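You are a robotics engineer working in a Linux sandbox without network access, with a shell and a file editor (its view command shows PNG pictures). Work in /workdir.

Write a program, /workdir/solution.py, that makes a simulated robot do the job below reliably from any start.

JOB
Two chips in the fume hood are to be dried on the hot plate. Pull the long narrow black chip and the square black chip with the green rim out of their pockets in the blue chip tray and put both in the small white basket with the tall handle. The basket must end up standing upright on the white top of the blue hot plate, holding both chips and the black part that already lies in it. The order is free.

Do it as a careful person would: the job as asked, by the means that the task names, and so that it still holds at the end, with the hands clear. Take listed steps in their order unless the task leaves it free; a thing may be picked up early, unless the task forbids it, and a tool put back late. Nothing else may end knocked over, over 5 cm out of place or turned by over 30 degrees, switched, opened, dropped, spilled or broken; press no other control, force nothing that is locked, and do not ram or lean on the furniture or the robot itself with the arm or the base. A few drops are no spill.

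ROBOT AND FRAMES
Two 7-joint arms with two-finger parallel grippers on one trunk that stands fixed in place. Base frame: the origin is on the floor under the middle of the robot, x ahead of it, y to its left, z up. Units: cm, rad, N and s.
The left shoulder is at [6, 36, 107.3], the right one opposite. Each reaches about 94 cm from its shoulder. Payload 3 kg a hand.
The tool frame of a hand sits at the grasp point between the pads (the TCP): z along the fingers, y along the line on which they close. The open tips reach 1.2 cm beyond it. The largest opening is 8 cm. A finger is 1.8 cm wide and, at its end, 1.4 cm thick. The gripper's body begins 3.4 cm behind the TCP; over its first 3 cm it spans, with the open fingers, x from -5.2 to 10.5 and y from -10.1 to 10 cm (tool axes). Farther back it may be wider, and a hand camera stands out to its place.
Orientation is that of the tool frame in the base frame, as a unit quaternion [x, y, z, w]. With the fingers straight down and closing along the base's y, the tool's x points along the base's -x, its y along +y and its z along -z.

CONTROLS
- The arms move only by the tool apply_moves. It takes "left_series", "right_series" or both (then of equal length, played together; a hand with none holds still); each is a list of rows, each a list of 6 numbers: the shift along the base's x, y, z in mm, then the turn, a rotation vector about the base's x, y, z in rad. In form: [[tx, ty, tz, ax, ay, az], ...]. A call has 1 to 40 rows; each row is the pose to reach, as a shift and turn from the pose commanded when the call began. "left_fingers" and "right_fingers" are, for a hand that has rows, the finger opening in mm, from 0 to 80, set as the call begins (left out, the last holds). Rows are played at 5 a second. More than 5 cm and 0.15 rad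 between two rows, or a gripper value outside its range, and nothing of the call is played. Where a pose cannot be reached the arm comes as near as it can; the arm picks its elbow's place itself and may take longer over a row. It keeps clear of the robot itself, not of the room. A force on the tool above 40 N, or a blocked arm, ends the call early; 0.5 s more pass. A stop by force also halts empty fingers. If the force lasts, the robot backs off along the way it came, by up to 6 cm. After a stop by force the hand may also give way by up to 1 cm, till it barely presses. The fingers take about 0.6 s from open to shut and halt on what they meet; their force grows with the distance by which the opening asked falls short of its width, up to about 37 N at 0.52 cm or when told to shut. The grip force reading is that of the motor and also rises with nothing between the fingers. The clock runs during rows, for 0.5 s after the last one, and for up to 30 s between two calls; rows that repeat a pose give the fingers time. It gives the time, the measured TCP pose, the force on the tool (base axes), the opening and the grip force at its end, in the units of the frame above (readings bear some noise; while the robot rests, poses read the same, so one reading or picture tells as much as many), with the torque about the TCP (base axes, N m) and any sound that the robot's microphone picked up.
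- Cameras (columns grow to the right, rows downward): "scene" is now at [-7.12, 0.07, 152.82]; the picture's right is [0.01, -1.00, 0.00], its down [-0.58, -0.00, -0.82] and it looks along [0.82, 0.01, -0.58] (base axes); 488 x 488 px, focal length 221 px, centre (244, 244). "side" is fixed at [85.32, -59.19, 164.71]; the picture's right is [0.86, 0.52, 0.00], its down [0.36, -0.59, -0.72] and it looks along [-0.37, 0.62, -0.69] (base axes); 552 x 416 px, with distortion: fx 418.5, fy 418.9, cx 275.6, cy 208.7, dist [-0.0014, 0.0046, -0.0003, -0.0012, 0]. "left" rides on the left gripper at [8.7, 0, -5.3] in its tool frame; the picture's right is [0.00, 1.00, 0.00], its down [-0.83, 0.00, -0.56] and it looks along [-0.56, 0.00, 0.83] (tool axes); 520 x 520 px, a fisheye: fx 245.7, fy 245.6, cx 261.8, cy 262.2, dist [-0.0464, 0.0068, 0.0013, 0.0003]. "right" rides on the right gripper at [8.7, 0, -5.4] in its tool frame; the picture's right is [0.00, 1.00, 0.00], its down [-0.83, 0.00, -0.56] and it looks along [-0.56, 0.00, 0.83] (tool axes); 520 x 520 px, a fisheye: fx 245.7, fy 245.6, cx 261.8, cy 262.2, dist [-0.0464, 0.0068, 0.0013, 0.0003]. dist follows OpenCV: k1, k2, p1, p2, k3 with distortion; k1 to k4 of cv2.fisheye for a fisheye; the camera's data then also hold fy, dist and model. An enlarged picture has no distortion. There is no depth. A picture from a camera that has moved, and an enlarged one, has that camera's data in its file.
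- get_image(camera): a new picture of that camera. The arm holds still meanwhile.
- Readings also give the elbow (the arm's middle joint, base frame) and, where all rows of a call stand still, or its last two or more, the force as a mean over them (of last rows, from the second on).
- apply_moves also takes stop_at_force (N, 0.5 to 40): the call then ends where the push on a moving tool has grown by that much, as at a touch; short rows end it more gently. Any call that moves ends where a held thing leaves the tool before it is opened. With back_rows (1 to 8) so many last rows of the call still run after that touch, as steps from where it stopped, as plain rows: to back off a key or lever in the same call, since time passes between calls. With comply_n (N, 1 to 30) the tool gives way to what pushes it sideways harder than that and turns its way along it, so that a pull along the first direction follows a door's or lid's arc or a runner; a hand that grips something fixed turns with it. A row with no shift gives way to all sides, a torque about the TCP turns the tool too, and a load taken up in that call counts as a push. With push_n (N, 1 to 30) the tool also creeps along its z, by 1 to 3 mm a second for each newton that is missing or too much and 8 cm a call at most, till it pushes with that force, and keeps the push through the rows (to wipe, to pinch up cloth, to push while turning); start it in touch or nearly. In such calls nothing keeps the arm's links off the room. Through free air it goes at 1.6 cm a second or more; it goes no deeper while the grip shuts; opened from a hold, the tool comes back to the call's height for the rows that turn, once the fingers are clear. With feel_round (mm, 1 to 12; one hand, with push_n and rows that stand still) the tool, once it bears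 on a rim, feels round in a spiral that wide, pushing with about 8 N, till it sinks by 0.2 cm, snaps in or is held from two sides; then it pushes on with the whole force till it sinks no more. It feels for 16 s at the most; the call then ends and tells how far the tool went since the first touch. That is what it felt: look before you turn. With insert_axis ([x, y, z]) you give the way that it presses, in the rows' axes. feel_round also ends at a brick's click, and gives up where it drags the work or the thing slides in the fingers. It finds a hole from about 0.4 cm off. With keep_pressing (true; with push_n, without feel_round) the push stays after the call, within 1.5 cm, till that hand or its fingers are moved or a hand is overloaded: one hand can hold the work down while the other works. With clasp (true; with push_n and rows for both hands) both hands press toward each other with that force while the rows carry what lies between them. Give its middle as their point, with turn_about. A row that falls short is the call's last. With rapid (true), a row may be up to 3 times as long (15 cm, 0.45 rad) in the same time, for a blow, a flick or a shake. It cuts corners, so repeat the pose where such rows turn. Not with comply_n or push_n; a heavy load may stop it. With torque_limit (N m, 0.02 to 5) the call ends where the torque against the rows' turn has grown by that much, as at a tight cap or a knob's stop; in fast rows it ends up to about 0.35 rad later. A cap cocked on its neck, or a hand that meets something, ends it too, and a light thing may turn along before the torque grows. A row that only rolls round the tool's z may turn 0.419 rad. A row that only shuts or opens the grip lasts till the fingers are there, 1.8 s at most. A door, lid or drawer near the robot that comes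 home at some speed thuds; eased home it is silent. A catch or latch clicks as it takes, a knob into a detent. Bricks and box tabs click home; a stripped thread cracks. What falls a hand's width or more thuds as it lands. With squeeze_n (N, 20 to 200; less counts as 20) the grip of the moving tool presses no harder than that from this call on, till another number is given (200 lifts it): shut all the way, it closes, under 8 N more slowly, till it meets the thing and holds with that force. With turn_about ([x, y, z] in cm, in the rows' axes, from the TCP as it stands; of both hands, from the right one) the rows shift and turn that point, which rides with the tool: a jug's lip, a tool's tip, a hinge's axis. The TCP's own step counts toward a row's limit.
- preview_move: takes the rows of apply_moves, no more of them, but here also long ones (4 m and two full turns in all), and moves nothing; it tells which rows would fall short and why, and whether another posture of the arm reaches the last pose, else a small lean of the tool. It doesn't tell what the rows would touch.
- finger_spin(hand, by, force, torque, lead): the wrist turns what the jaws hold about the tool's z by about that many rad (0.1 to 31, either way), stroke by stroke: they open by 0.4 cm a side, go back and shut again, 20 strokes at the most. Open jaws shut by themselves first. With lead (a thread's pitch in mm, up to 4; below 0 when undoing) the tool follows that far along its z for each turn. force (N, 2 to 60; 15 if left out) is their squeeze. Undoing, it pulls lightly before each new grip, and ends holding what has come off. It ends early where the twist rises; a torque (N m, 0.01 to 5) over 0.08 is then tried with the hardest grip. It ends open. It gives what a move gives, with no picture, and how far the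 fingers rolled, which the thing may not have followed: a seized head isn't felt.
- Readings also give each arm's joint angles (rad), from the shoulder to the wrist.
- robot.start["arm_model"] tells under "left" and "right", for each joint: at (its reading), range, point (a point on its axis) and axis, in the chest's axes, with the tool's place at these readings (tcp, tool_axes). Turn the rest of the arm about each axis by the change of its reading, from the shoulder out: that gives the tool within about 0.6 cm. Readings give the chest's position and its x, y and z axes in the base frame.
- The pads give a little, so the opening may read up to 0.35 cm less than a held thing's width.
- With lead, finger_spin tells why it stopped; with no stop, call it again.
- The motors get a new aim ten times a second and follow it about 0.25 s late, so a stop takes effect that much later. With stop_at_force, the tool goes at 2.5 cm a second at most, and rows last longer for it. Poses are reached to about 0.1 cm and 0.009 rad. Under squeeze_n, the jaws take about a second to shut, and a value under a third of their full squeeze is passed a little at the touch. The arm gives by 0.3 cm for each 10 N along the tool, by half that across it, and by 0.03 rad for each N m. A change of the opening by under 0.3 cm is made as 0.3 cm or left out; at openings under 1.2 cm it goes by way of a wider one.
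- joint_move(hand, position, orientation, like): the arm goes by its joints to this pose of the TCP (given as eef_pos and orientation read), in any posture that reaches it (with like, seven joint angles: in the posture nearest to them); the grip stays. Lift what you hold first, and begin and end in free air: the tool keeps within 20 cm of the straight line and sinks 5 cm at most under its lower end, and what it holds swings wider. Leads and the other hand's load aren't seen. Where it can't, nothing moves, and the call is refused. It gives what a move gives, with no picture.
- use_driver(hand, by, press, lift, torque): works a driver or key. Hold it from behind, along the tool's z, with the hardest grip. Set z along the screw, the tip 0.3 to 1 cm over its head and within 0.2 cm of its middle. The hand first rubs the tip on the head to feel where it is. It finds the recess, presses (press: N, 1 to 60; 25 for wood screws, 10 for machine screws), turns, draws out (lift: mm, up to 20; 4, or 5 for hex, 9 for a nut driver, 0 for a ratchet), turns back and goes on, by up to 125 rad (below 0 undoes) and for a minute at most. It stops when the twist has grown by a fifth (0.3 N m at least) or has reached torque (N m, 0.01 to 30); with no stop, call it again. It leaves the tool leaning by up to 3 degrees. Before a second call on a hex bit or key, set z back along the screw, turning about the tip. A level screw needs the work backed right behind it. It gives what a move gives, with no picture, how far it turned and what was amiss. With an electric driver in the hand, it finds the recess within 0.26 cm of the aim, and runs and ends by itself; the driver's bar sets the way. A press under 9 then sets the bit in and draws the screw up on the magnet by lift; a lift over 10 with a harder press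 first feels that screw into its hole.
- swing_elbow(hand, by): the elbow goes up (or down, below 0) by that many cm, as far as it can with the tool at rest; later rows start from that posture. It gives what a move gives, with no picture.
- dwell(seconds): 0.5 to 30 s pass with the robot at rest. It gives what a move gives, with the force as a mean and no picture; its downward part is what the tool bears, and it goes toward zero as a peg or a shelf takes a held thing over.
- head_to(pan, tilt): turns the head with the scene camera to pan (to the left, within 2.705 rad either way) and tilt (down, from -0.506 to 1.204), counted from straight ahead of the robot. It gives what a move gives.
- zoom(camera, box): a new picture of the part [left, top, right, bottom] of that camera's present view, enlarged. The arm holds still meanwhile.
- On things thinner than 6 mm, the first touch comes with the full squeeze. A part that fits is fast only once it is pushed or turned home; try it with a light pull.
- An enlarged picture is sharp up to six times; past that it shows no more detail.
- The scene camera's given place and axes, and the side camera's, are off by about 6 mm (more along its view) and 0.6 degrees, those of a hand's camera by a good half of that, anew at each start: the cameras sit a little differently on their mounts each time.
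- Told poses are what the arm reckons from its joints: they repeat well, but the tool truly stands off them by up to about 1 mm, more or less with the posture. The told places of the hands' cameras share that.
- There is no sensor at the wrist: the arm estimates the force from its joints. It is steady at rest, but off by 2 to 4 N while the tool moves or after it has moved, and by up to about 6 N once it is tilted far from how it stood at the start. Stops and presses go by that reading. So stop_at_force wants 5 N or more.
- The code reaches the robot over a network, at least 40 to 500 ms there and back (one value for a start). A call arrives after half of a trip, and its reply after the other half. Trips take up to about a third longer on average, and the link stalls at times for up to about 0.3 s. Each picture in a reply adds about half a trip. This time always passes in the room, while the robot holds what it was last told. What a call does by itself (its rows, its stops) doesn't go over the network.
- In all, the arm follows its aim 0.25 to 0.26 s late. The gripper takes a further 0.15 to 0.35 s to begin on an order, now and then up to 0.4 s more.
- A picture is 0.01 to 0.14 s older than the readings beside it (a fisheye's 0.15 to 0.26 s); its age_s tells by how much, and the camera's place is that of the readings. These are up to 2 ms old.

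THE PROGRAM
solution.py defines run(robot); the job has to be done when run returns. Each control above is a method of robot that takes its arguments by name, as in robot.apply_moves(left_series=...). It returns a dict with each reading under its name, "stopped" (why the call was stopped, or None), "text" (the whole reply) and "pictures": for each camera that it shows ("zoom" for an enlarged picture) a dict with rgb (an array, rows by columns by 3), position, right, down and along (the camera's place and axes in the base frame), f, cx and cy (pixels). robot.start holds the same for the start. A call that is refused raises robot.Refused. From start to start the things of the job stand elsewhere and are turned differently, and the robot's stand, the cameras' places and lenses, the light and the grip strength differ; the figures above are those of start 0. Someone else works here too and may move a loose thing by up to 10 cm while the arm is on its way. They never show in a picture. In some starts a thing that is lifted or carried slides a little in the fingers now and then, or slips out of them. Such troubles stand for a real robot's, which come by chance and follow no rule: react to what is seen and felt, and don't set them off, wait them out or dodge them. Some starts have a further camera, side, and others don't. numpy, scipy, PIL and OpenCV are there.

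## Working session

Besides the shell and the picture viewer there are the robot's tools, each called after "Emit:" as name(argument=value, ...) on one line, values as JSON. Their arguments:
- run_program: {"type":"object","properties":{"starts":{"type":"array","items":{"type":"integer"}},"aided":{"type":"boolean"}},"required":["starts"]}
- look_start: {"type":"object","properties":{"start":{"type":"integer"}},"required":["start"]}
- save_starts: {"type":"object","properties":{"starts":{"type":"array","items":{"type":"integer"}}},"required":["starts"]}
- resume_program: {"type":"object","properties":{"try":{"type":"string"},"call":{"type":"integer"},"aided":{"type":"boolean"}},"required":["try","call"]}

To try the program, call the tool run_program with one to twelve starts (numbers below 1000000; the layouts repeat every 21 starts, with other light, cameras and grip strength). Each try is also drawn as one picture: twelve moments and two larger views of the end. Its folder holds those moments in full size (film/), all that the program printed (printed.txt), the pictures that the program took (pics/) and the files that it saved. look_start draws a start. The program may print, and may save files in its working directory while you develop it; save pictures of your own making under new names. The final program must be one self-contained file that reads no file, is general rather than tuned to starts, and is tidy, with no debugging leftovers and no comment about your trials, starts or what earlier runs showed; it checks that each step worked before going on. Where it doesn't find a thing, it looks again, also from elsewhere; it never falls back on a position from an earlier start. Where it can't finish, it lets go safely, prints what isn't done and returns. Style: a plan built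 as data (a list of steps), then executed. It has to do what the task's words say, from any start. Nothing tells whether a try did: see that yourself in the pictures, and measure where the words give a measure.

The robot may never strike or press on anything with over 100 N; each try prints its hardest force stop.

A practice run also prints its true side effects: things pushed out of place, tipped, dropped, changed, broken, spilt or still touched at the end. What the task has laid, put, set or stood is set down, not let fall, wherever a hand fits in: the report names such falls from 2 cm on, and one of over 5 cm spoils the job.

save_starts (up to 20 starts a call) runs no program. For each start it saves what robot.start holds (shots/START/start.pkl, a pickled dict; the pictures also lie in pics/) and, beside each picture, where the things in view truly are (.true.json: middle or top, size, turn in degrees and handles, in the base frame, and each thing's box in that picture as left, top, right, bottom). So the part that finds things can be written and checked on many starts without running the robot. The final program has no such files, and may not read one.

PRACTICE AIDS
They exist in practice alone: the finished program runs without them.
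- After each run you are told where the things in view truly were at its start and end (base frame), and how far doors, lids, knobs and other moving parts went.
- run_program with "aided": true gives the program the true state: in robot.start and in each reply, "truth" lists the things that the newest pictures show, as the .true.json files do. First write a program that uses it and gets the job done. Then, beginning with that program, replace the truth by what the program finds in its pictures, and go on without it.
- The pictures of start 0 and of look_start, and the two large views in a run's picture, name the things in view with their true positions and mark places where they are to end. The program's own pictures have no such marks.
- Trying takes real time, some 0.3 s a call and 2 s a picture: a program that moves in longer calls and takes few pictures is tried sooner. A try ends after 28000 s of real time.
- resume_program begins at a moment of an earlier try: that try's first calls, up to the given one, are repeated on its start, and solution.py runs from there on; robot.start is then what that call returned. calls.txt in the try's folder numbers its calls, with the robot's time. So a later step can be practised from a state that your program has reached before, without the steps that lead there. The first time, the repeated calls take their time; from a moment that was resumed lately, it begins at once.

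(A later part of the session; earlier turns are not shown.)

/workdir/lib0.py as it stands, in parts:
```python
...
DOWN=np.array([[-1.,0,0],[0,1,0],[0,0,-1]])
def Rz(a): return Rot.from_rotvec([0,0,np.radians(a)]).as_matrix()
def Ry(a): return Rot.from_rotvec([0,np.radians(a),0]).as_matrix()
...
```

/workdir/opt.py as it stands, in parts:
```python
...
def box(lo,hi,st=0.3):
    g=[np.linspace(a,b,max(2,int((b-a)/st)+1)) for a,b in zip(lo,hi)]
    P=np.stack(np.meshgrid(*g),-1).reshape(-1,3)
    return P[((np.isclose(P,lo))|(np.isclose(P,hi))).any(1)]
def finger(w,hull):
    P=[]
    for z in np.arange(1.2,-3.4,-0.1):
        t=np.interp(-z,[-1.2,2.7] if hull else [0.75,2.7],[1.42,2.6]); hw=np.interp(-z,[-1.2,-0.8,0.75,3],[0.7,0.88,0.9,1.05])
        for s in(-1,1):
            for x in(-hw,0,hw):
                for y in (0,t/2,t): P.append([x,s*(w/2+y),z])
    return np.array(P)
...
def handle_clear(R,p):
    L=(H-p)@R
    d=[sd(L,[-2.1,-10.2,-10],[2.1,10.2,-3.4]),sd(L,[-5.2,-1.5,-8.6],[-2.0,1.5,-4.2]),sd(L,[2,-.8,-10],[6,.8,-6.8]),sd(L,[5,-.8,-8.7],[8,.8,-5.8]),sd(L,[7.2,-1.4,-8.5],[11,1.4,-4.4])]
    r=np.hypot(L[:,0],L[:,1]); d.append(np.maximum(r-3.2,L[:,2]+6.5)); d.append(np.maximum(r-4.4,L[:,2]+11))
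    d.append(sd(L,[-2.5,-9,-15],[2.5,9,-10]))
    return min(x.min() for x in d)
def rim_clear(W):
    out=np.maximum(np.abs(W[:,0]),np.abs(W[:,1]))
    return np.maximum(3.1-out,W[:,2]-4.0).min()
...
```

```bash
cd /workdir; cat > opt3.py <<'E'
from opt import *
def sdP(A,B):
    from scipy.spatial import cKDTree
    return cKDTree(B).query(A)[0].min()
for name,w,off,half,zc,floor in (('bga',3.8,1.15,(1.75,1.75,.2),1.3,1.8),('long',1.9,0.6,(1.85,.7,.4),1.15,2.2),('long',1.9,0.0,(1.85,.7,.4),1.15,2.2)):
  F=finger(w,1)
  for tilt in (30,40):
    for d in (0,20,45,70,90):
      for sh in (0,-0.4):
        R=Rz(d)@Ry(-tilt)@DOWN
        C=box([off-half[0],-half[1],zc-half[2]],[off+half[0],half[1],zc+half[2]])@R.T
        c=C.mean(0); p=Rz(d)@[sh,0,0]-c; p[2]=floor-C[:,2].min()
        W=F@R.T+p
        print(name,off,'tilt',tilt,'d',d,'sh',sh,'centre z %.2f fingerlow %.2f rim %.2f handle body %.2f finger %.2f chip %.2f'%(c[2]+p[2],W[:,2].min(),rim_clear(W),handle_clear(R,p),sdP(W,H),3.1-np.abs((C+p)[:,:2]).max()))
E
python3 opt3.py
```

```text
bga 1.15 tilt 30 d 0 sh 0 centre z 2.85 fingerlow 3.16 rim -0.40 handle body 0.27 finger 2.20 chip 1.35
bga 1.15 tilt 30 d 0 sh -0.4 centre z 2.85 fingerlow 3.16 rim -0.40 handle body 0.66 finger 2.48 chip 1.08
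bga 1.15 tilt 30 d 20 sh 0 centre z 2.85 fingerlow 3.16 rim -0.35 handle body 0.08 finger 1.35 chip 0.90
bga 1.15 tilt 30 d 20 sh -0.4 centre z 2.85 fingerlow 3.16 rim -0.37 handle body 0.40 finger 1.71 chip 0.61
bga 1.15 tilt 30 d 45 sh 0 centre z 2.85 fingerlow 3.16 rim -0.14 handle body 0.44 finger 0.52 chip 0.72
bga 1.15 tilt 30 d 45 sh -0.4 centre z 2.85 fingerlow 3.16 rim -0.06 handle body 0.45 finger 0.86 chip 0.44
bga 1.15 tilt 30 d 70 sh 0 centre z 2.85 fingerlow 3.16 rim -0.35 handle body 0.33 finger 0.04 chip 0.90
bga 1.15 tilt 30 d 70 sh -0.4 centre z 2.85 fingerlow 3.16 rim -0.37 handle body 0.73 finger 0.13 chip 0.61
bga 1.15 tilt 30 d 90 sh 0 centre z 2.85 fingerlow 3.16 rim -0.40 handle body -0.46 finger 0.06 chip 1.35
bga 1.15 tilt 30 d 90 sh -0.4 centre z 2.85 fingerlow 3.16 rim -0.40 handle body -0.17 finger 0.03 chip 1.08
bga 1.15 tilt 40 d 0 sh 0 centre z 3.08 fingerlow 3.44 rim -0.34 handle body 1.67 finger 2.33 chip 1.35
bga 1.15 tilt 40 d 0 sh -0.4 centre z 3.08 fingerlow 3.44 rim -0.34 handle body 2.07 finger 2.63 chip 1.23
bga 1.15 tilt 40 d 20 sh 0 centre z 3.08 fingerlow 3.44 rim -0.22 handle body 1.41 finger 1.52 chip 0.95
bga 1.15 tilt 40 d 20 sh -0.4 centre z 3.08 fingerlow 3.44 rim -0.31 handle body 1.81 finger 1.89 chip 0.75
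bga 1.15 tilt 40 d 45 sh 0 centre z 3.08 fingerlow 3.44 rim 0.17 handle body 1.01 finger 0.67 chip 0.82
bga 1.15 tilt 40 d 45 sh -0.4 centre z 3.08 fingerlow 3.44 rim 0.01 handle body 1.29 finger 1.04 chip 0.54
bga 1.15 tilt 40 d 70 sh 0 centre z 3.08 fingerlow 3.44 rim -0.22 handle body 1.21 finger 0.09 chip 0.95
bga 1.15 tilt 40 d 70 sh -0.4 centre z 3.08 fingerlow 3.44 rim -0.31 handle body 1.28 finger 0.07 chip 0.75
bga 1.15 tilt 40 d 90 sh 0 centre z 3.08 fingerlow 3.44 rim -0.34 handle body 0.30 finger 0.08 chip 1.35
bga 1.15 tilt 40 d 90 sh -0.4 centre z 3.08 fingerlow 3.44 rim -0.34 handle body 0.69 finger 0.08 chip 1.23
long 0.6 tilt 30 d 0 sh 0 centre z 3.47 fingerlow 3.38 rim 0.37 handle body 0.65 finger 1.98 chip 1.30
long 0.6 tilt 30 d 0 sh -0.4 centre z 3.47 fingerlow 3.38 rim 0.37 handle body 1.05 finger 2.36 chip 0.90
long 0.6 tilt 30 d 20 sh 0 centre z 3.47 fingerlow 3.38 rim 0.30 handle body 0.39 finger 1.61 chip 1.17
long 0.6 tilt 30 d 20 sh -0.4 centre z 3.47 fingerlow 3.38 rim 0.20 handle body 0.79 finger 2.01 chip 0.79
long 0.6 tilt 30 d 45 sh 0 centre z 3.47 fingerlow 3.38 rim 0.49 handle body 0.44 finger 0.80 chip 1.33
long 0.6 tilt 30 d 45 sh -0.4 centre z 3.47 fingerlow 3.38 rim 0.32 handle body 0.57 finger 1.20 chip 1.05
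long 0.6 tilt 30 d 70 sh 0 centre z 3.47 fingerlow 3.38 rim 0.30 handle body 0.73 finger 0.19 chip 1.17
long 0.6 tilt 30 d 70 sh -0.4 centre z 3.47 fingerlow 3.38 rim 0.20 handle body 1.00 finger 0.41 chip 0.79
long 0.6 tilt 30 d 90 sh 0 centre z 3.47 fingerlow 3.38 rim 0.37 handle body -0.22 finger 0.05 chip 1.30
long 0.6 tilt 30 d 90 sh -0.4 centre z 3.47 fingerlow 3.38 rim 0.37 handle body 0.12 finger 0.10 chip 0.90
long 0.6 tilt 40 d 0 sh 0 centre z 3.70 fingerlow 3.59 rim 0.39 handle body 2.00 finger 2.10 chip 1.43
long 0.6 tilt 40 d 0 sh -0.4 centre z 3.70 fingerlow 3.59 rim 0.39 handle body 2.40 finger 2.48 chip 1.03
long 0.6 tilt 40 d 20 sh 0 centre z 3.70 fingerlow 3.59 rim 0.30 handle body 1.67 finger 1.74 chip 1.29
long 0.6 tilt 40 d 20 sh -0.4 centre z 3.70 fingerlow 3.59 rim 0.22 handle body 1.98 finger 2.13 chip 0.91
long 0.6 tilt 40 d 45 sh 0 centre z 3.70 fingerlow 3.59 rim 0.47 handle body 1.24 finger 0.93 chip 1.42
long 0.6 tilt 40 d 45 sh -0.4 centre z 3.70 fingerlow 3.59 rim 0.31 handle body 1.56 finger 1.32 chip 1.14
long 0.6 tilt 40 d 70 sh 0 centre z 3.70 fingerlow 3.59 rim 0.30 handle body 1.26 finger 0.32 chip 1.29
long 0.6 tilt 40 d 70 sh -0.4 centre z 3.70 fingerlow 3.59 rim 0.22 handle body 1.40 finger 0.50 chip 0.91
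long 0.6 tilt 40 d 90 sh 0 centre z 3.70 fingerlow 3.59 rim 0.39 handle body 0.61 finger 0.08 chip 1.43
long 0.6 tilt 40 d 90 sh -0.4 centre z 3.70 fingerlow 3.59 rim 0.39 handle body 1.01 finger 0.15 chip 1.03
long 0.0 tilt 30 d 0 sh 0 centre z 3.47 fingerlow 3.08 rim 0.28 handle body 1.17 finger 2.48 chip 1.30
long 0.0 tilt 30 d 0 sh -0.4 centre z 3.47 fingerlow 3.08 rim 0.28 handle body 1.57 finger 2.86 chip 0.90
long 0.0 tilt 30 d 20 sh 0 centre z 3.47 fingerlow 3.08 rim 0.07 handle body 0.91 finger 2.14 chip 1.17
long 0.0 tilt 30 d 20 sh -0.4 centre z 3.47 fingerlow 3.08 rim -0.02 handle body 1.31 finger 2.53 chip 0.79
long 0.0 tilt 30 d 45 sh 0 centre z 3.47 fingerlow 3.08 rim 0.16 handle body 0.65 finger 1.33 chip 1.33
long 0.0 tilt 30 d 45 sh -0.4 centre z 3.47 fingerlow 3.08 rim -0.01 handle body 0.95 finger 1.73 chip 1.05
long 0.0 tilt 30 d 70 sh 0 centre z 3.47 fingerlow 3.08 rim 0.07 handle body 1.10 finger 0.46 chip 1.17
long 0.0 tilt 30 d 70 sh -0.4 centre z 3.47 fingerlow 3.08 rim -0.02 handle body 1.23 finger 0.74 chip 0.79
long 0.0 tilt 30 d 90 sh 0 centre z 3.47 fingerlow 3.08 rim 0.28 handle body 0.23 finger 0.06 chip 1.30
long 0.0 tilt 30 d 90 sh -0.4 centre z 3.47 fingerlow 3.08 rim 0.28 handle body 0.61 finger 0.21 chip 0.90
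long 0.0 tilt 40 d 0 sh 0 centre z 3.70 fingerlow 3.21 rim 0.28 handle body 2.46 finger 2.53 chip 1.43
long 0.0 tilt 40 d 0 sh -0.4 centre z 3.70 fingerlow 3.21 rim 0.28 handle body 2.86 finger 2.92 chip 1.03
long 0.0 tilt 40 d 20 sh 0 centre z 3.70 fingerlow 3.21 rim 0.05 handle body 2.19 finger 2.19 chip 1.29
long 0.0 tilt 40 d 20 sh -0.4 centre z 3.70 fingerlow 3.21 rim -0.04 handle body 2.55 finger 2.59 chip 0.91
long 0.0 tilt 40 d 45 sh 0 centre z 3.70 fingerlow 3.21 rim 0.09 handle body 1.62 finger 1.38 chip 1.42
long 0.0 tilt 40 d 45 sh -0.4 centre z 3.70 fingerlow 3.21 rim -0.05 handle body 1.97 finger 1.78 chip 1.14
long 0.0 tilt 40 d 70 sh 0 centre z 3.70 fingerlow 3.21 rim 0.05 handle body 1.43 finger 0.54 chip 1.29
long 0.0 tilt 40 d 70 sh -0.4 centre z 3.70 fingerlow 3.21 rim -0.04 handle body 1.55 finger 0.83 chip 0.91
long 0.0 tilt 40 d 90 sh 0 centre z 3.70 fingerlow 3.21 rim 0.28 handle body 1.07 finger 0.17 chip 1.43
long 0.0 tilt 40 d 90 sh -0.4 centre z 3.70 fingerlow 3.21 rim 0.28 handle body 1.30 finger 0.34 chip 1.03
```

```bash
cd /workdir && ls -la . src runs shots/0 shots/0/pics && cat src/a_head.py src/b_arm.py
```

```text
.:
total 80
drwxr-xr-x  7 agent agent 4096 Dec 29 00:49 .
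drwxr-xr-x 22 root  root  4096 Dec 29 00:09 ..
-rw-r--r--  1 agent agent 2803 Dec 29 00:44 feas.py
-rw-r--r--  1 agent agent 2325 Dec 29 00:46 feas2.py
-rw-r--r--  1 agent agent  997 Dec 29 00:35 kin0.py
-rw-r--r--  1 agent agent 1374 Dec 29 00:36 kin1.py
-rw-r--r--  1 agent agent 2447 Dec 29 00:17 lib0.py
-rw-r--r--  1 agent agent 1292 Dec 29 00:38 m2.py
-rw-r--r--  1 agent agent 1267 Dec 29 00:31 meas.py
-rw-r--r--  1 agent agent 1934 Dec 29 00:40 opt.py
-rw-r--r--  1 agent agent 1146 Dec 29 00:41 opt2.py
-rw-r--r--  1 agent agent  782 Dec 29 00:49 opt3.py
drwxr-xr-x  2 agent agent 4096 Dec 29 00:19 pics
drwxr-xr-x  7 agent agent 4096 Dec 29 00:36 runs
-rw-r--r--  1 agent agent  373 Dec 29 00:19 sheet.py
drwxr-xr-x 23 agent agent 4096 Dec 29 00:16 shots
-rw-r--r--  1 agent agent 3444 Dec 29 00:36 solution.py
drwxr-xr-x  2 agent agent 4096 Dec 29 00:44 src
drwxr-xr-x  3 agent agent 4096 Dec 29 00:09 start0
-rw-r--r--  1 agent agent 1327 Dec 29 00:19 tools.py

runs:
total 28
drwxr-xr-x 7 agent agent 4096 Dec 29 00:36 .
drwxr-xr-x 7 agent agent 4096 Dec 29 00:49 ..
drwxr-xr-x 4 agent agent 4096 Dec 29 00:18 003_start0
drwxr-xr-x 4 agent agent 4096 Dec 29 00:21 004_start13
drwxr-xr-x 4 agent agent 4096 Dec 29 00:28 005_start13
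drwxr-xr-x 4 agent agent 4096 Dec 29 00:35 006_start6
drwxr-xr-x 4 agent agent 4096 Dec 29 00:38 007_start7

shots/0:
total 2976
drwxr-xr-x  3 agent agent    4096 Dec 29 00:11 .
drwxr-xr-x 23 agent agent    4096 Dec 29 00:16 ..
drwxr-xr-x  2 agent agent    4096 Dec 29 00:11 pics
-rw-r--r--  1 agent agent 3031194 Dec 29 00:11 start.pkl

shots/0/pics:
total 1392
drwxr-xr-x 2 agent agent   4096 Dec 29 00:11 .
drwxr-xr-x 3 agent agent   4096 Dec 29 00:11 ..
-rw-r--r-- 1 agent agent    268 Jan  1  1970 000_left.json
-rw-r--r-- 1 agent agent 353754 Jan  1  1970 000_left.png
-rw-r--r-- 1 agent agent   1432 Jan  1  1970 000_left.true.json
-rw-r--r-- 1 agent agent    269 Jan  1  1970 000_right.json
-rw-r--r-- 1 agent agent 381754 Jan  1  1970 000_right.png
-rw-r--r-- 1 agent agent   1433 Jan  1  1970 000_right.true.json
-rw-r--r-- 1 agent agent    190 Jan  1  1970 000_scene.json
-rw-r--r-- 1 agent agent 336530 Jan  1  1970 000_scene.png
-rw-r--r-- 1 agent agent   1375 Jan  1  1970 000_scene.true.json
-rw-r--r-- 1 agent agent    275 Jan  1  1970 000_side.json
-rw-r--r-- 1 agent agent 301957 Jan  1  1970 000_side.png
-rw-r--r-- 1 agent agent   1433 Jan  1  1970 000_side.true.json

src:
total 20
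drwxr-xr-x 2 agent agent 4096 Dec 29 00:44 .
drwxr-xr-x 7 agent agent 4096 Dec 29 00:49 ..
-rw-r--r-- 1 agent agent 2344 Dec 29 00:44 a_head.py
-rw-r--r-- 1 agent agent 5407 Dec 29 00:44 b_arm.py
"""Put the two chips into the dipping basket and stand the basket on the hot plate.

The basket goes onto the plate first, turned so that a hand can reach into it past
its handle; then the chips are laid in.  Lengths are in cm and angles in degrees.
A hand pose is (x, y, z, heading, tilt): with tilt 0 the fingers point straight down
and close across the heading, and a tilt swings their tips towards the heading.
"""
import itertools
from dataclasses import dataclass, field

import cv2
import numpy as np
from scipy.optimize import least_squares
from scipy.spatial.transform import Rotation

HANDS = ("left", "right")
UP = np.array([0.0, 0.0, 1.0])
FINGERS_DOWN = np.diag([-1.0, 1.0, -1.0])
TIP = 1.2                      # the finger tips lie this far beyond the TCP


# ---------------------------------------------------------------- geometry

def turn(axis, angle):
    """Rotation matrices about unit axes (..., 3) by angles (...) in rad."""
    axis, angle = np.asarray(axis, float), np.asarray(angle, float)[..., None, None]
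    cross = np.cross(np.eye(3), axis[..., None, :])
    return np.eye(3) + np.sin(angle) * cross + (1 - np.cos(angle)) * cross @ cross


def yawed(degrees):
    return turn(UP, np.radians(degrees))


def wrap(degrees, period=360.0):
    return (degrees + period / 2) % period - period / 2


def tool_axes(pose):
    pose = np.asarray(pose, float)
    return yawed(pose[..., 3]) @ turn([0, -1, 0], np.radians(pose[..., 4])) @ FINGERS_DOWN


def make_pose(point, heading, tilt=0.0, tool_point=(0, 0, 0)):
    """The pose that brings tool_point (tool axes) to point."""
    pose = np.array([*point, heading, tilt], float)
    pose[:3] -= tool_axes(pose) @ np.asarray(tool_point, float)
    return pose


def shifted(pose, up=0.0, back=0.0, ahead=0.0):
    """The pose raised, drawn back along the fingers, and moved along its heading."""
    pose = np.array(pose, float)
    pose[:3] += up * UP - back * tool_axes(pose)[:, 2] + ahead * yawed(pose[3])[:, 0]
    return pose


def at_height(pose, z):
    return shifted(pose, up=z - pose[2])


def box_distance(points, low, high):
    """Signed distance of points (..., 3) from an axis-aligned box."""
    over = np.maximum(np.subtract(low, points), np.subtract(points, high))
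    return np.linalg.norm(np.maximum(over, 0), axis=-1) + np.minimum(over.max(-1), 0)


# ---------------------------------------------------------------- the arm as a model

# Balls (x, y, z, radius) in tool axes that cover the hand, its cameras and the wrist.
HAND_BALLS = np.array(
    [(0, y, -5.2, 2.1) for y in np.linspace(-8.4, 8.4, 9)]
    + [(0, y, -8.6, 2.6) for y in np.linspace(-8.0, 8.0, 7)]
    + [(-3.9, 0, -5.5, 1.9), (-3.9, 0, -7.4, 1.9), (4.0, 0, -8.6, 1.2), (6.3, 0, -7.6, 1.2),
       (9.1, 0, -6.5, 2.2), (0, 6.5, -13, 2.6), (0, -6.5, -13, 2.6)]
    + [(0, 0, z, 4.6) for z in (-14, -18, -22, -25.5)]
    + [(0, y, z, 1.1) for y in (-3.2, 3.2) for z in (0.1, -2.0)])


class ArmModel:
    """Kinematics for many postures at once; follows rows as the controller does."""

    def __init__(self, hand, reading):
        model = reading["arm_model"][hand]
        chest = np.array(reading["chest position"], float)
        self.side = 1.0 if hand == "left" else -1.0
        self.at, self.range = np.array(model["at"]), np.array(model["range"])
        self.points = np.array(model["point"]) + chest
        self.axes = np.array(model["axis"])
        self.axes /= np.linalg.norm(self.axes, axis=1, keepdims=True)
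        self.tcp = np.array(model["tcp"]) + chest
        self.tool = Rotation.from_matrix(np.array(model["tool_axes"]).T).as_matrix()
        self.shoulder = self.points[0]

    def forward(self, joints):
        """Joint points and axes, TCP and tool axes for joints (n, 7)."""
        turns = turn(self.axes, joints - self.at)
        rotation, shift = np.tile(np.eye(3), (len(joints), 1, 1)), np.zeros((len(joints), 3))
        points, axes = [], []
        for i, (point, axis) in enumerate(zip(self.points, self.axes)):
            points.append(rotation @ point + shift)
            axes.append(rotation @ axis)
            rotation = rotation @ turns[:, i]
            shift = points[-1] - rotation @ point
        return np.stack(points, 1), np.stack(axes, 1), rotation @ self.tcp + shift, rotation @ self.tool

    def solve(self, joints, poses, rounds=2):
        """Least-motion steps towards poses; gives the joints and the miss (cm)."""
        wanted = tool_axes(poses)
        for _ in range(rounds):
            points, axes, tcp, tool = self.forward(joints)
            twist = np.cross(tool, wanted, axis=1).sum(2) / 2
            error = np.hstack([(poses[:, :3] - tcp) / 100, twist])
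            jacobian = np.concatenate([np.cross(axes, tcp[:, None] - points) / 100, axes], 2)
            square = jacobian.transpose(0, 2, 1) @ jacobian + 2e-5 * np.eye(6)
            step = (jacobian @ np.linalg.solve(square, error[..., None]))[..., 0]
            joints = joints + step * (0.35 / np.maximum(np.abs(step).max(1, keepdims=True), 0.35))
        return joints, 100 * np.linalg.norm(error, axis=1)

    def balls(self, joints):
        """Centres (n, m, 3) and radii (m) of balls that cover the arm and the hand."""
        points, axes, tcp, tool = self.forward(joints)
        elbow, wrist = points[:, 3], points[:, 4]
        forearm, bulge = -self.side * axes[:, 4], -self.side * axes[:, 5]
        arm = [(points[:, 2], 6.5), (elbow + 5 * axes[:, 3], 6.5), (elbow - 5 * axes[:, 3], 6.5)]
        arm += [(wrist - back * forearm, 6.0) for back in range(0, 33, 4)]
        arm += [(wrist - back * forearm + out * bulge, 5.2) for back, out in ((0, 7.5), (6, 7), (12, 5), (18, 3))]
        hand = tcp[:, None] + HAND_BALLS[:, :3] @ tool.transpose(0, 2, 1)
        centres = np.concatenate([np.stack([c for c, _ in arm], 1), hand], 1)
        return centres, np.concatenate([[r for _, r in arm], HAND_BALLS[:, 3]])

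    def ease(self, joints):
        """Room (rad) to the joints' limits and to the stretched elbow."""
        room = np.minimum(joints - self.range[:, 0], self.range[:, 1] - joints).min(1)
        return np.minimum(room, joints[:, 3] - 0.6)

    def follow(self, joints, paths, obstacles):
        """Plays paths (n, k, 5); obstacles[i] holds for leg i.  Gives the end joints
        and each path's margin: 1 is ample, under 0 it can't be driven."""
        joints, margin = np.array(joints, float), np.ones(len(paths))
        for leg, boxes in enumerate(obstacles):
            alive = np.flatnonzero(margin > 0)
            if not len(alive):
                break
            start, way = paths[alive, leg], paths[alive, leg + 1] - paths[alive, leg]
            count = int(max(np.abs(way[:, :3]).max() / 3.5, np.abs(way[:, 3:]).max() / 10)) + 1
            for i in range(1, count + 1):
                now, miss = self.solve(joints[alive], start + way * i / count)
                joints[alive] = now
                centres, radii = self.balls(now)
                gap = np.min([box.clearance(centres, radii) for box in boxes], 0)
                margin[alive] = np.min([margin[alive], gap, (self.ease(now) - 0.08) / 0.35,
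                                        np.where(miss < 1.5, 1, -1)], 0)
        return joints, margin


@dataclass
class Obstacle:
    """A box, turned about the vertical, to be missed by least cm and better by ample cm."""
    low: tuple
    high: tuple
    least: float = 1.0
    ample: float = 4.0
    origin: tuple = (0.0, 0.0, 0.0)
    yaw: float = 0.0

    def clearance(self, centres, radii):
        local = (centres - self.origin) @ yawed(self.yaw)
        gap = (box_distance(local, self.low, self.high) - radii).min(1)
        return (gap - self.least) / (self.ample - self.least)
```

```bash
cd /workdir && cat tools.py lib0.py sheet.py && cat feas.py feas2.py
```

```text
import pickle,json,glob,numpy as np
def truth(s):
    T={}
    for f in glob.glob(f'/workdir/shots/{s}/pics/*.true.json'):
        for t in json.load(open(f))['things']: T[t['name']]=t
    return T
def start(s): return pickle.load(open(f'/workdir/shots/{s}/start.pkl','rb'))
from PIL import Image
import cv2
def load(path):
    path=path.replace('.png','').replace('.json','')
    c=json.load(open(path+'.json'))
    c={k:(np.array(v) if isinstance(v,list) else v) for k,v in c.items()}
    c['rgb']=np.array(Image.open(path+'.png').convert('RGB')); return c
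def ray(c,u):
    u=np.atleast_2d(np.array(u,float))
    x=(u[:,0]-c['cx'])/c['f']; y=(u[:,1]-c['cy'])/c.get('fy',c['f'])
    if c.get('model')=='fisheye':
        td=np.hypot(x,y); t=td.copy(); k=c['dist']
        for _ in range(8): t=td/(1+k[0]*t**2+k[1]*t**4+k[2]*t**6+k[3]*t**8)
        s=np.sin(t)/np.maximum(td,1e-9); v=np.stack([x*s,y*s,np.cos(t)],1)
    else: v=np.stack([x,y,np.ones_like(x)],1)
    d=v@np.array([c['right'],c['down'],c['along']]); return d/np.linalg.norm(d,axis=1)[:,None]
def onz(c,u,z):
    d=ray(c,u); return c['position']+d*((z-c['position'][2])/d[:,2])[:,None]
def tri(obs):
    A=np.zeros((3,3));b=np.zeros(3)
    for c,u in obs:
        d=ray(c,u)[0]; M=np.eye(3)-np.outer(d,d); A+=M;b+=M@c['position']
    return np.linalg.solve(A,b)
import numpy as np, cv2, pickle
from scipy.spatial.transform import Rotation as Rot
DOWN=np.array([[-1.,0,0],[0,1,0],[0,0,-1]])
def Rz(a): return Rot.from_rotvec([0,0,np.radians(a)]).as_matrix()
def Ry(a): return Rot.from_rotvec([0,np.radians(a),0]).as_matrix()
def Rx(a): return Rot.from_rotvec([np.radians(a),0,0]).as_matrix()
class X:
    def __init__(s,robot):
        s.r=robot; s.last=robot.start; s.n=0
        s.p={h:np.array(s.last[h+'_eef_pos']) for h in('left','right')}
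        s.R={h:Rot.from_quat(s.last[h+'_orientation']).as_matrix() for h in('left','right')}
        s.T={}; s.upd(robot.start)
    def upd(s,r):
        s.last=r
        t=r.get('truth')
        if t:
            if isinstance(t,dict): t=t.get('things',t)
            for x in t: s.T[x['name']]=x
    def go(s,h,p,R=None,step=3.0,astep=0.12,fingers=None,hold=0,say=True,**kw):
        p=np.array(p,float); R=s.R[h] if R is None else R
        d=p-s.p[h]; rv=Rot.from_matrix(R@s.R[h].T).as_rotvec()
        n=max(1,int(np.ceil(max(np.linalg.norm(d)/step,np.linalg.norm(rv)/astep))))
        n=min(n,40-hold)
        rows=[list(d*10*(i+1)/n)+list(rv*(i+1)/n) for i in range(n)]
        rows+= [rows[-1]]*hold
        a={h+'_series':rows}
        if fingers is not None: a[h+'_fingers']=fingers
        r=s.r.apply_moves(**a,**kw); s.upd(r)
        if r['stopped']:
            s.p[h]=np.array(r[h+'_eef_pos']); s.R[h]=Rot.from_quat(r[h+'_orientation']).as_matrix()
        else: s.p[h]=p; s.R[h]=R
        if say: print('go',h,p.round(2),'->',r[h+'_eef_pos'],'F',r[h+'_wrist_force'],'w',r[h+'_gripper_width'],'g',r[h+'_grasp_force'],'el',r[h+'_elbow'],'q',r[h+'_joint angles'],'stop',r['stopped'],'pics',list(r.get('pictures',{})))
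        return r
    def pic(s,c):
        r=s.r.get_image(camera=c); s.upd(r); return r['pictures'][c]
    def zoom(s,c,box):
        r=s.r.zoom(camera=c,box=[int(b) for b in box]); s.upd(r); return r['pictures']['zoom']
    def zoom_at(s,c,P,half):
        im=s.pic(c); u=proj(im,np.array([P]))[0]
        return s.zoom(c,[u[0]-half,u[1]-half,u[0]+half,u[1]+half])
def proj(c,P):
    d=np.asarray(P,float)-c['position']
    x,y,z=d@c['right'],d@c['down'],d@c['along']
    if c.get('model')=='fisheye':
        r=np.hypot(x,y); t=np.arctan2(r,z); k=c['dist']
        td=t*(1+k[0]*t**2+k[1]*t**4+k[2]*t**6+k[3]*t**8); a=td/np.maximum(r,1e-9)
    else: a=1/z
    return np.stack([c['cx']+c['f']*x*a,c['cy']+c.get('fy',c['f'])*y*a],-1)
import sys,glob
from PIL import Image,ImageDraw
out=sys.argv[1]; cols=int(sys.argv[2]); fs=sys.argv[3:]
S=520
W=Image.new('RGB',(S*cols,S*((len(fs)+cols-1)//cols)))
for i,f in enumerate(fs):
    im=Image.open(f).convert('RGB'); im.thumbnail((S,S)); ImageDraw.Draw(im).text((3,3),'/'.join(f.split('/')[-3:]),fill=(255,0,0)); W.paste(im,((i%cols)*S,(i//cols)*S))
W.save(out)
import time
exec(open('src/a_head.py').read()+open('src/b_arm.py').read())
from tools import *
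np.set_printoptions(precision=2,suppress=True,linewidth=160)
def room(P):
    f=P[0]-24; B=500
    return [Obstacle((f-1,-B,142),(f+9,B,B),1,4),Obstacle((f-3,-B,0),(B,B,87.5),-0.3,-0.2),Obstacle((f-6,P[1]+34,0),(B,B,B),1,4),Obstacle((f-6,-B,0),(B,P[1]-105,B),1,4),
       Obstacle((-14,-10,-10),(10,10,0),.5,2,origin=P)]
PARK={'left':np.array([23,33,113,0,0.]),'right':np.array([23,-33,113,0,0.])}
def postures(m,h):
    out=[]
    for q1,q3 in ((0.0,0.1),(0.6,-0.1),(1.1,-0.3)):
        q=np.array([[q1,-1.2,q3,2.7,q3,1.6,q1]])
        q,miss=m.solve(q,PARK[h][None],30); out.append(q[0]); 
    return np.array(out)
if __name__=='__main__':
  for s in range(21):
    t0=time.time()
    st=start(s);T=truth(s);M={h:ArmModel(h,st) for h in HANDS}
    P=np.array(T['blue hot plate top']['top']);b=np.array(T['dipping basket']['centre']);yaw=T['dipping basket']['yaw'];b[2]=87.5
    R=room(P);Q={h:postures(M[h],h) for h in HANDS}
    if s==0:
        for h in HANDS: print(Q[h],M[h].forward(Q[h])[0][:,3])
    psis=np.arange(-180,180,15.)
    load={}
    for h in HANDS:
        best=np.ones(len(psis))
        for name,ys in (('ball grid chip',[-90,0,90]),('long chip',[wrap(T['long chip']['yaw'],180)+k for k in(-180,0,180)])):
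            c=np.array(T[name]['centre']); paths=[];q0=[]
            for psi,y,q in itertools.product(psis,ys,Q[h]):
                g=make_pose([c[0],c[1],89.5],y); ins=make_pose(P+[0,0,5.5],psi,40); look=make_pose(P+yawed(psi)@[-6,0,10],psi,10)
                paths.append([PARK[h],at_height(g,102),g,at_height(g,104),look,ins]);q0.append(q)
            _,mg=M[h].follow(q0,np.array(paths),[R]*5)
            mg=mg.reshape(len(psis),-1).max(1); best=np.minimum(best,mg)
        load[h]=best
    L=np.maximum(load['left'],load['right'])
    res=[]
    for h in HANDS:
        paths=[];q0=[];info=[]
        for k,tilt,(qi,q),(pi,psi) in itertools.product(range(4),(15,30,45,60),enumerate(Q[h]),enumerate(psis)):
            az=wrap(yaw+90*k); 
            if abs(az)>135: continue
            g=make_pose(b+yawed(yaw)@[3.25,0,14.3],az,tilt); e=make_pose(P+yawed(psi)@[3.25,0,14.3],wrap(psi+90*k),tilt)
            paths.append([PARK[h],shifted(g,back=7),g,shifted(g,up=11.5),shifted(e,up=2),e,shifted(e,back=4)]);q0.append(q);info.append((h,k,tilt,qi,psi,pi))
        _,mg=M[h].follow(q0,np.array(paths),[R]*6)
        res+=[(round(min(m,L[i[-1]]),2),round(m,2),i[:-1]) for m,i in zip(mg,info)]
    res.sort(key=lambda r:-r[0])
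    print(s,P,b,yaw,'nfeas',sum(r[0]>0 for r in res),[(float(r[0]),float(r[1]),r[2][:4],int(r[2][4])) for r in res[:2]],round(time.time()-t0,1))
    for h in HANDS: print('    ',h,' '.join('%2d'%max(-1,int(v*10)) if v>0 else ' .' for v in load[h]))
from feas import *
def seeds(m,pose):
    out=[]
    d=pose[:2]-m.shoulder[:2]; a=np.arctan2(d[1],d[0])*-m.side
    for sw in (-0.7,-0.3,0.1,0.5,0.9,1.3):
        out.append([a-sw*0.8,0.3+0.3*abs(sw),sw,1.8,-0.4*sw,0.9,a+m.side*np.radians(pose[3])])
    return np.array(out)
def ik(m,poses):
    q=np.concatenate([seeds(m,p) for p in poses]); pp=np.repeat(poses,len(q)//len(poses),0)
    q,miss=m.solve(q,pp,12); return q,miss,pp
def best(m,paths,R):
    paths=np.array(paths); q,miss,_=ik(m,paths[:,0]); k=len(q)//len(paths)
    pp=np.repeat(paths,k,0); pp=np.concatenate([pp[:,:1],pp],1)
    _,mg=m.follow(q,pp,[R]*(pp.shape[1]-1)); mg[miss>0.1]=-1
    return mg.reshape(-1,k).max(1)
fmt=lambda a:' '.join('%2d'%int(v*10) if v>0 else ' .' for v in a)
if __name__=='__main__':
  for s in range(21):
    t0=time.time()
    st=start(s);T=truth(s);M={h:ArmModel(h,st) for h in HANDS}
    P=np.array(T['blue hot plate top']['top']);b=np.array(T['dipping basket']['centre']);yaw=T['dipping basket']['yaw'];b[2]=87.5
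    R=room(P); psis=np.arange(-180,180,15.); load={}
    for h in HANDS:
        bb=np.ones(len(psis))
        for name,ys in (('ball grid chip',[-90,0,90]),('long chip',[wrap(T['long chip']['yaw'],180)+k for k in(-180,0,180)])):
            c=np.array(T[name]['centre']); paths=[]
            for psi,y in itertools.product(psis,ys):
                g=make_pose([c[0],c[1],89.5],y); ins=make_pose(P+[0,0,5.5],psi,40); look=make_pose(P+yawed(psi)@[-4,0,8],psi,25)
                paths.append([g,at_height(g,103),look,ins])
            bb=np.minimum(bb,best(M[h],paths,R).reshape(len(psis),-1).max(1))
        load[h]=bb
    L=np.maximum(load['left'],load['right']); carry={}
    for h in HANDS:
        paths=[]
        for psi,k,tilt in itertools.product(psis,range(4),(0,20,40,55)):
            az=wrap(yaw+90*k)
            g=make_pose(b+yawed(yaw)@[3.25,0,14.3],az,tilt); e=make_pose(P+yawed(psi)@[3.25,0,14.3],wrap(psi+90*k),tilt)
            paths.append([shifted(g,back=6),g,shifted(g,up=11.5),shifted(e,up=2),e,shifted(e,back=3.5)])
        carry[h]=best(M[h],paths,R).reshape(len(psis),-1).max(1)
    C=np.maximum(carry['left'],carry['right'])
    print(s,P,b,yaw,'BEST %.2f'%np.minimum(C,L).max(),round(time.time()-t0,1))
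    for h in HANDS: print('   load %5s'%h,fmt(load[h]),'| carry',fmt(carry[h]))
```

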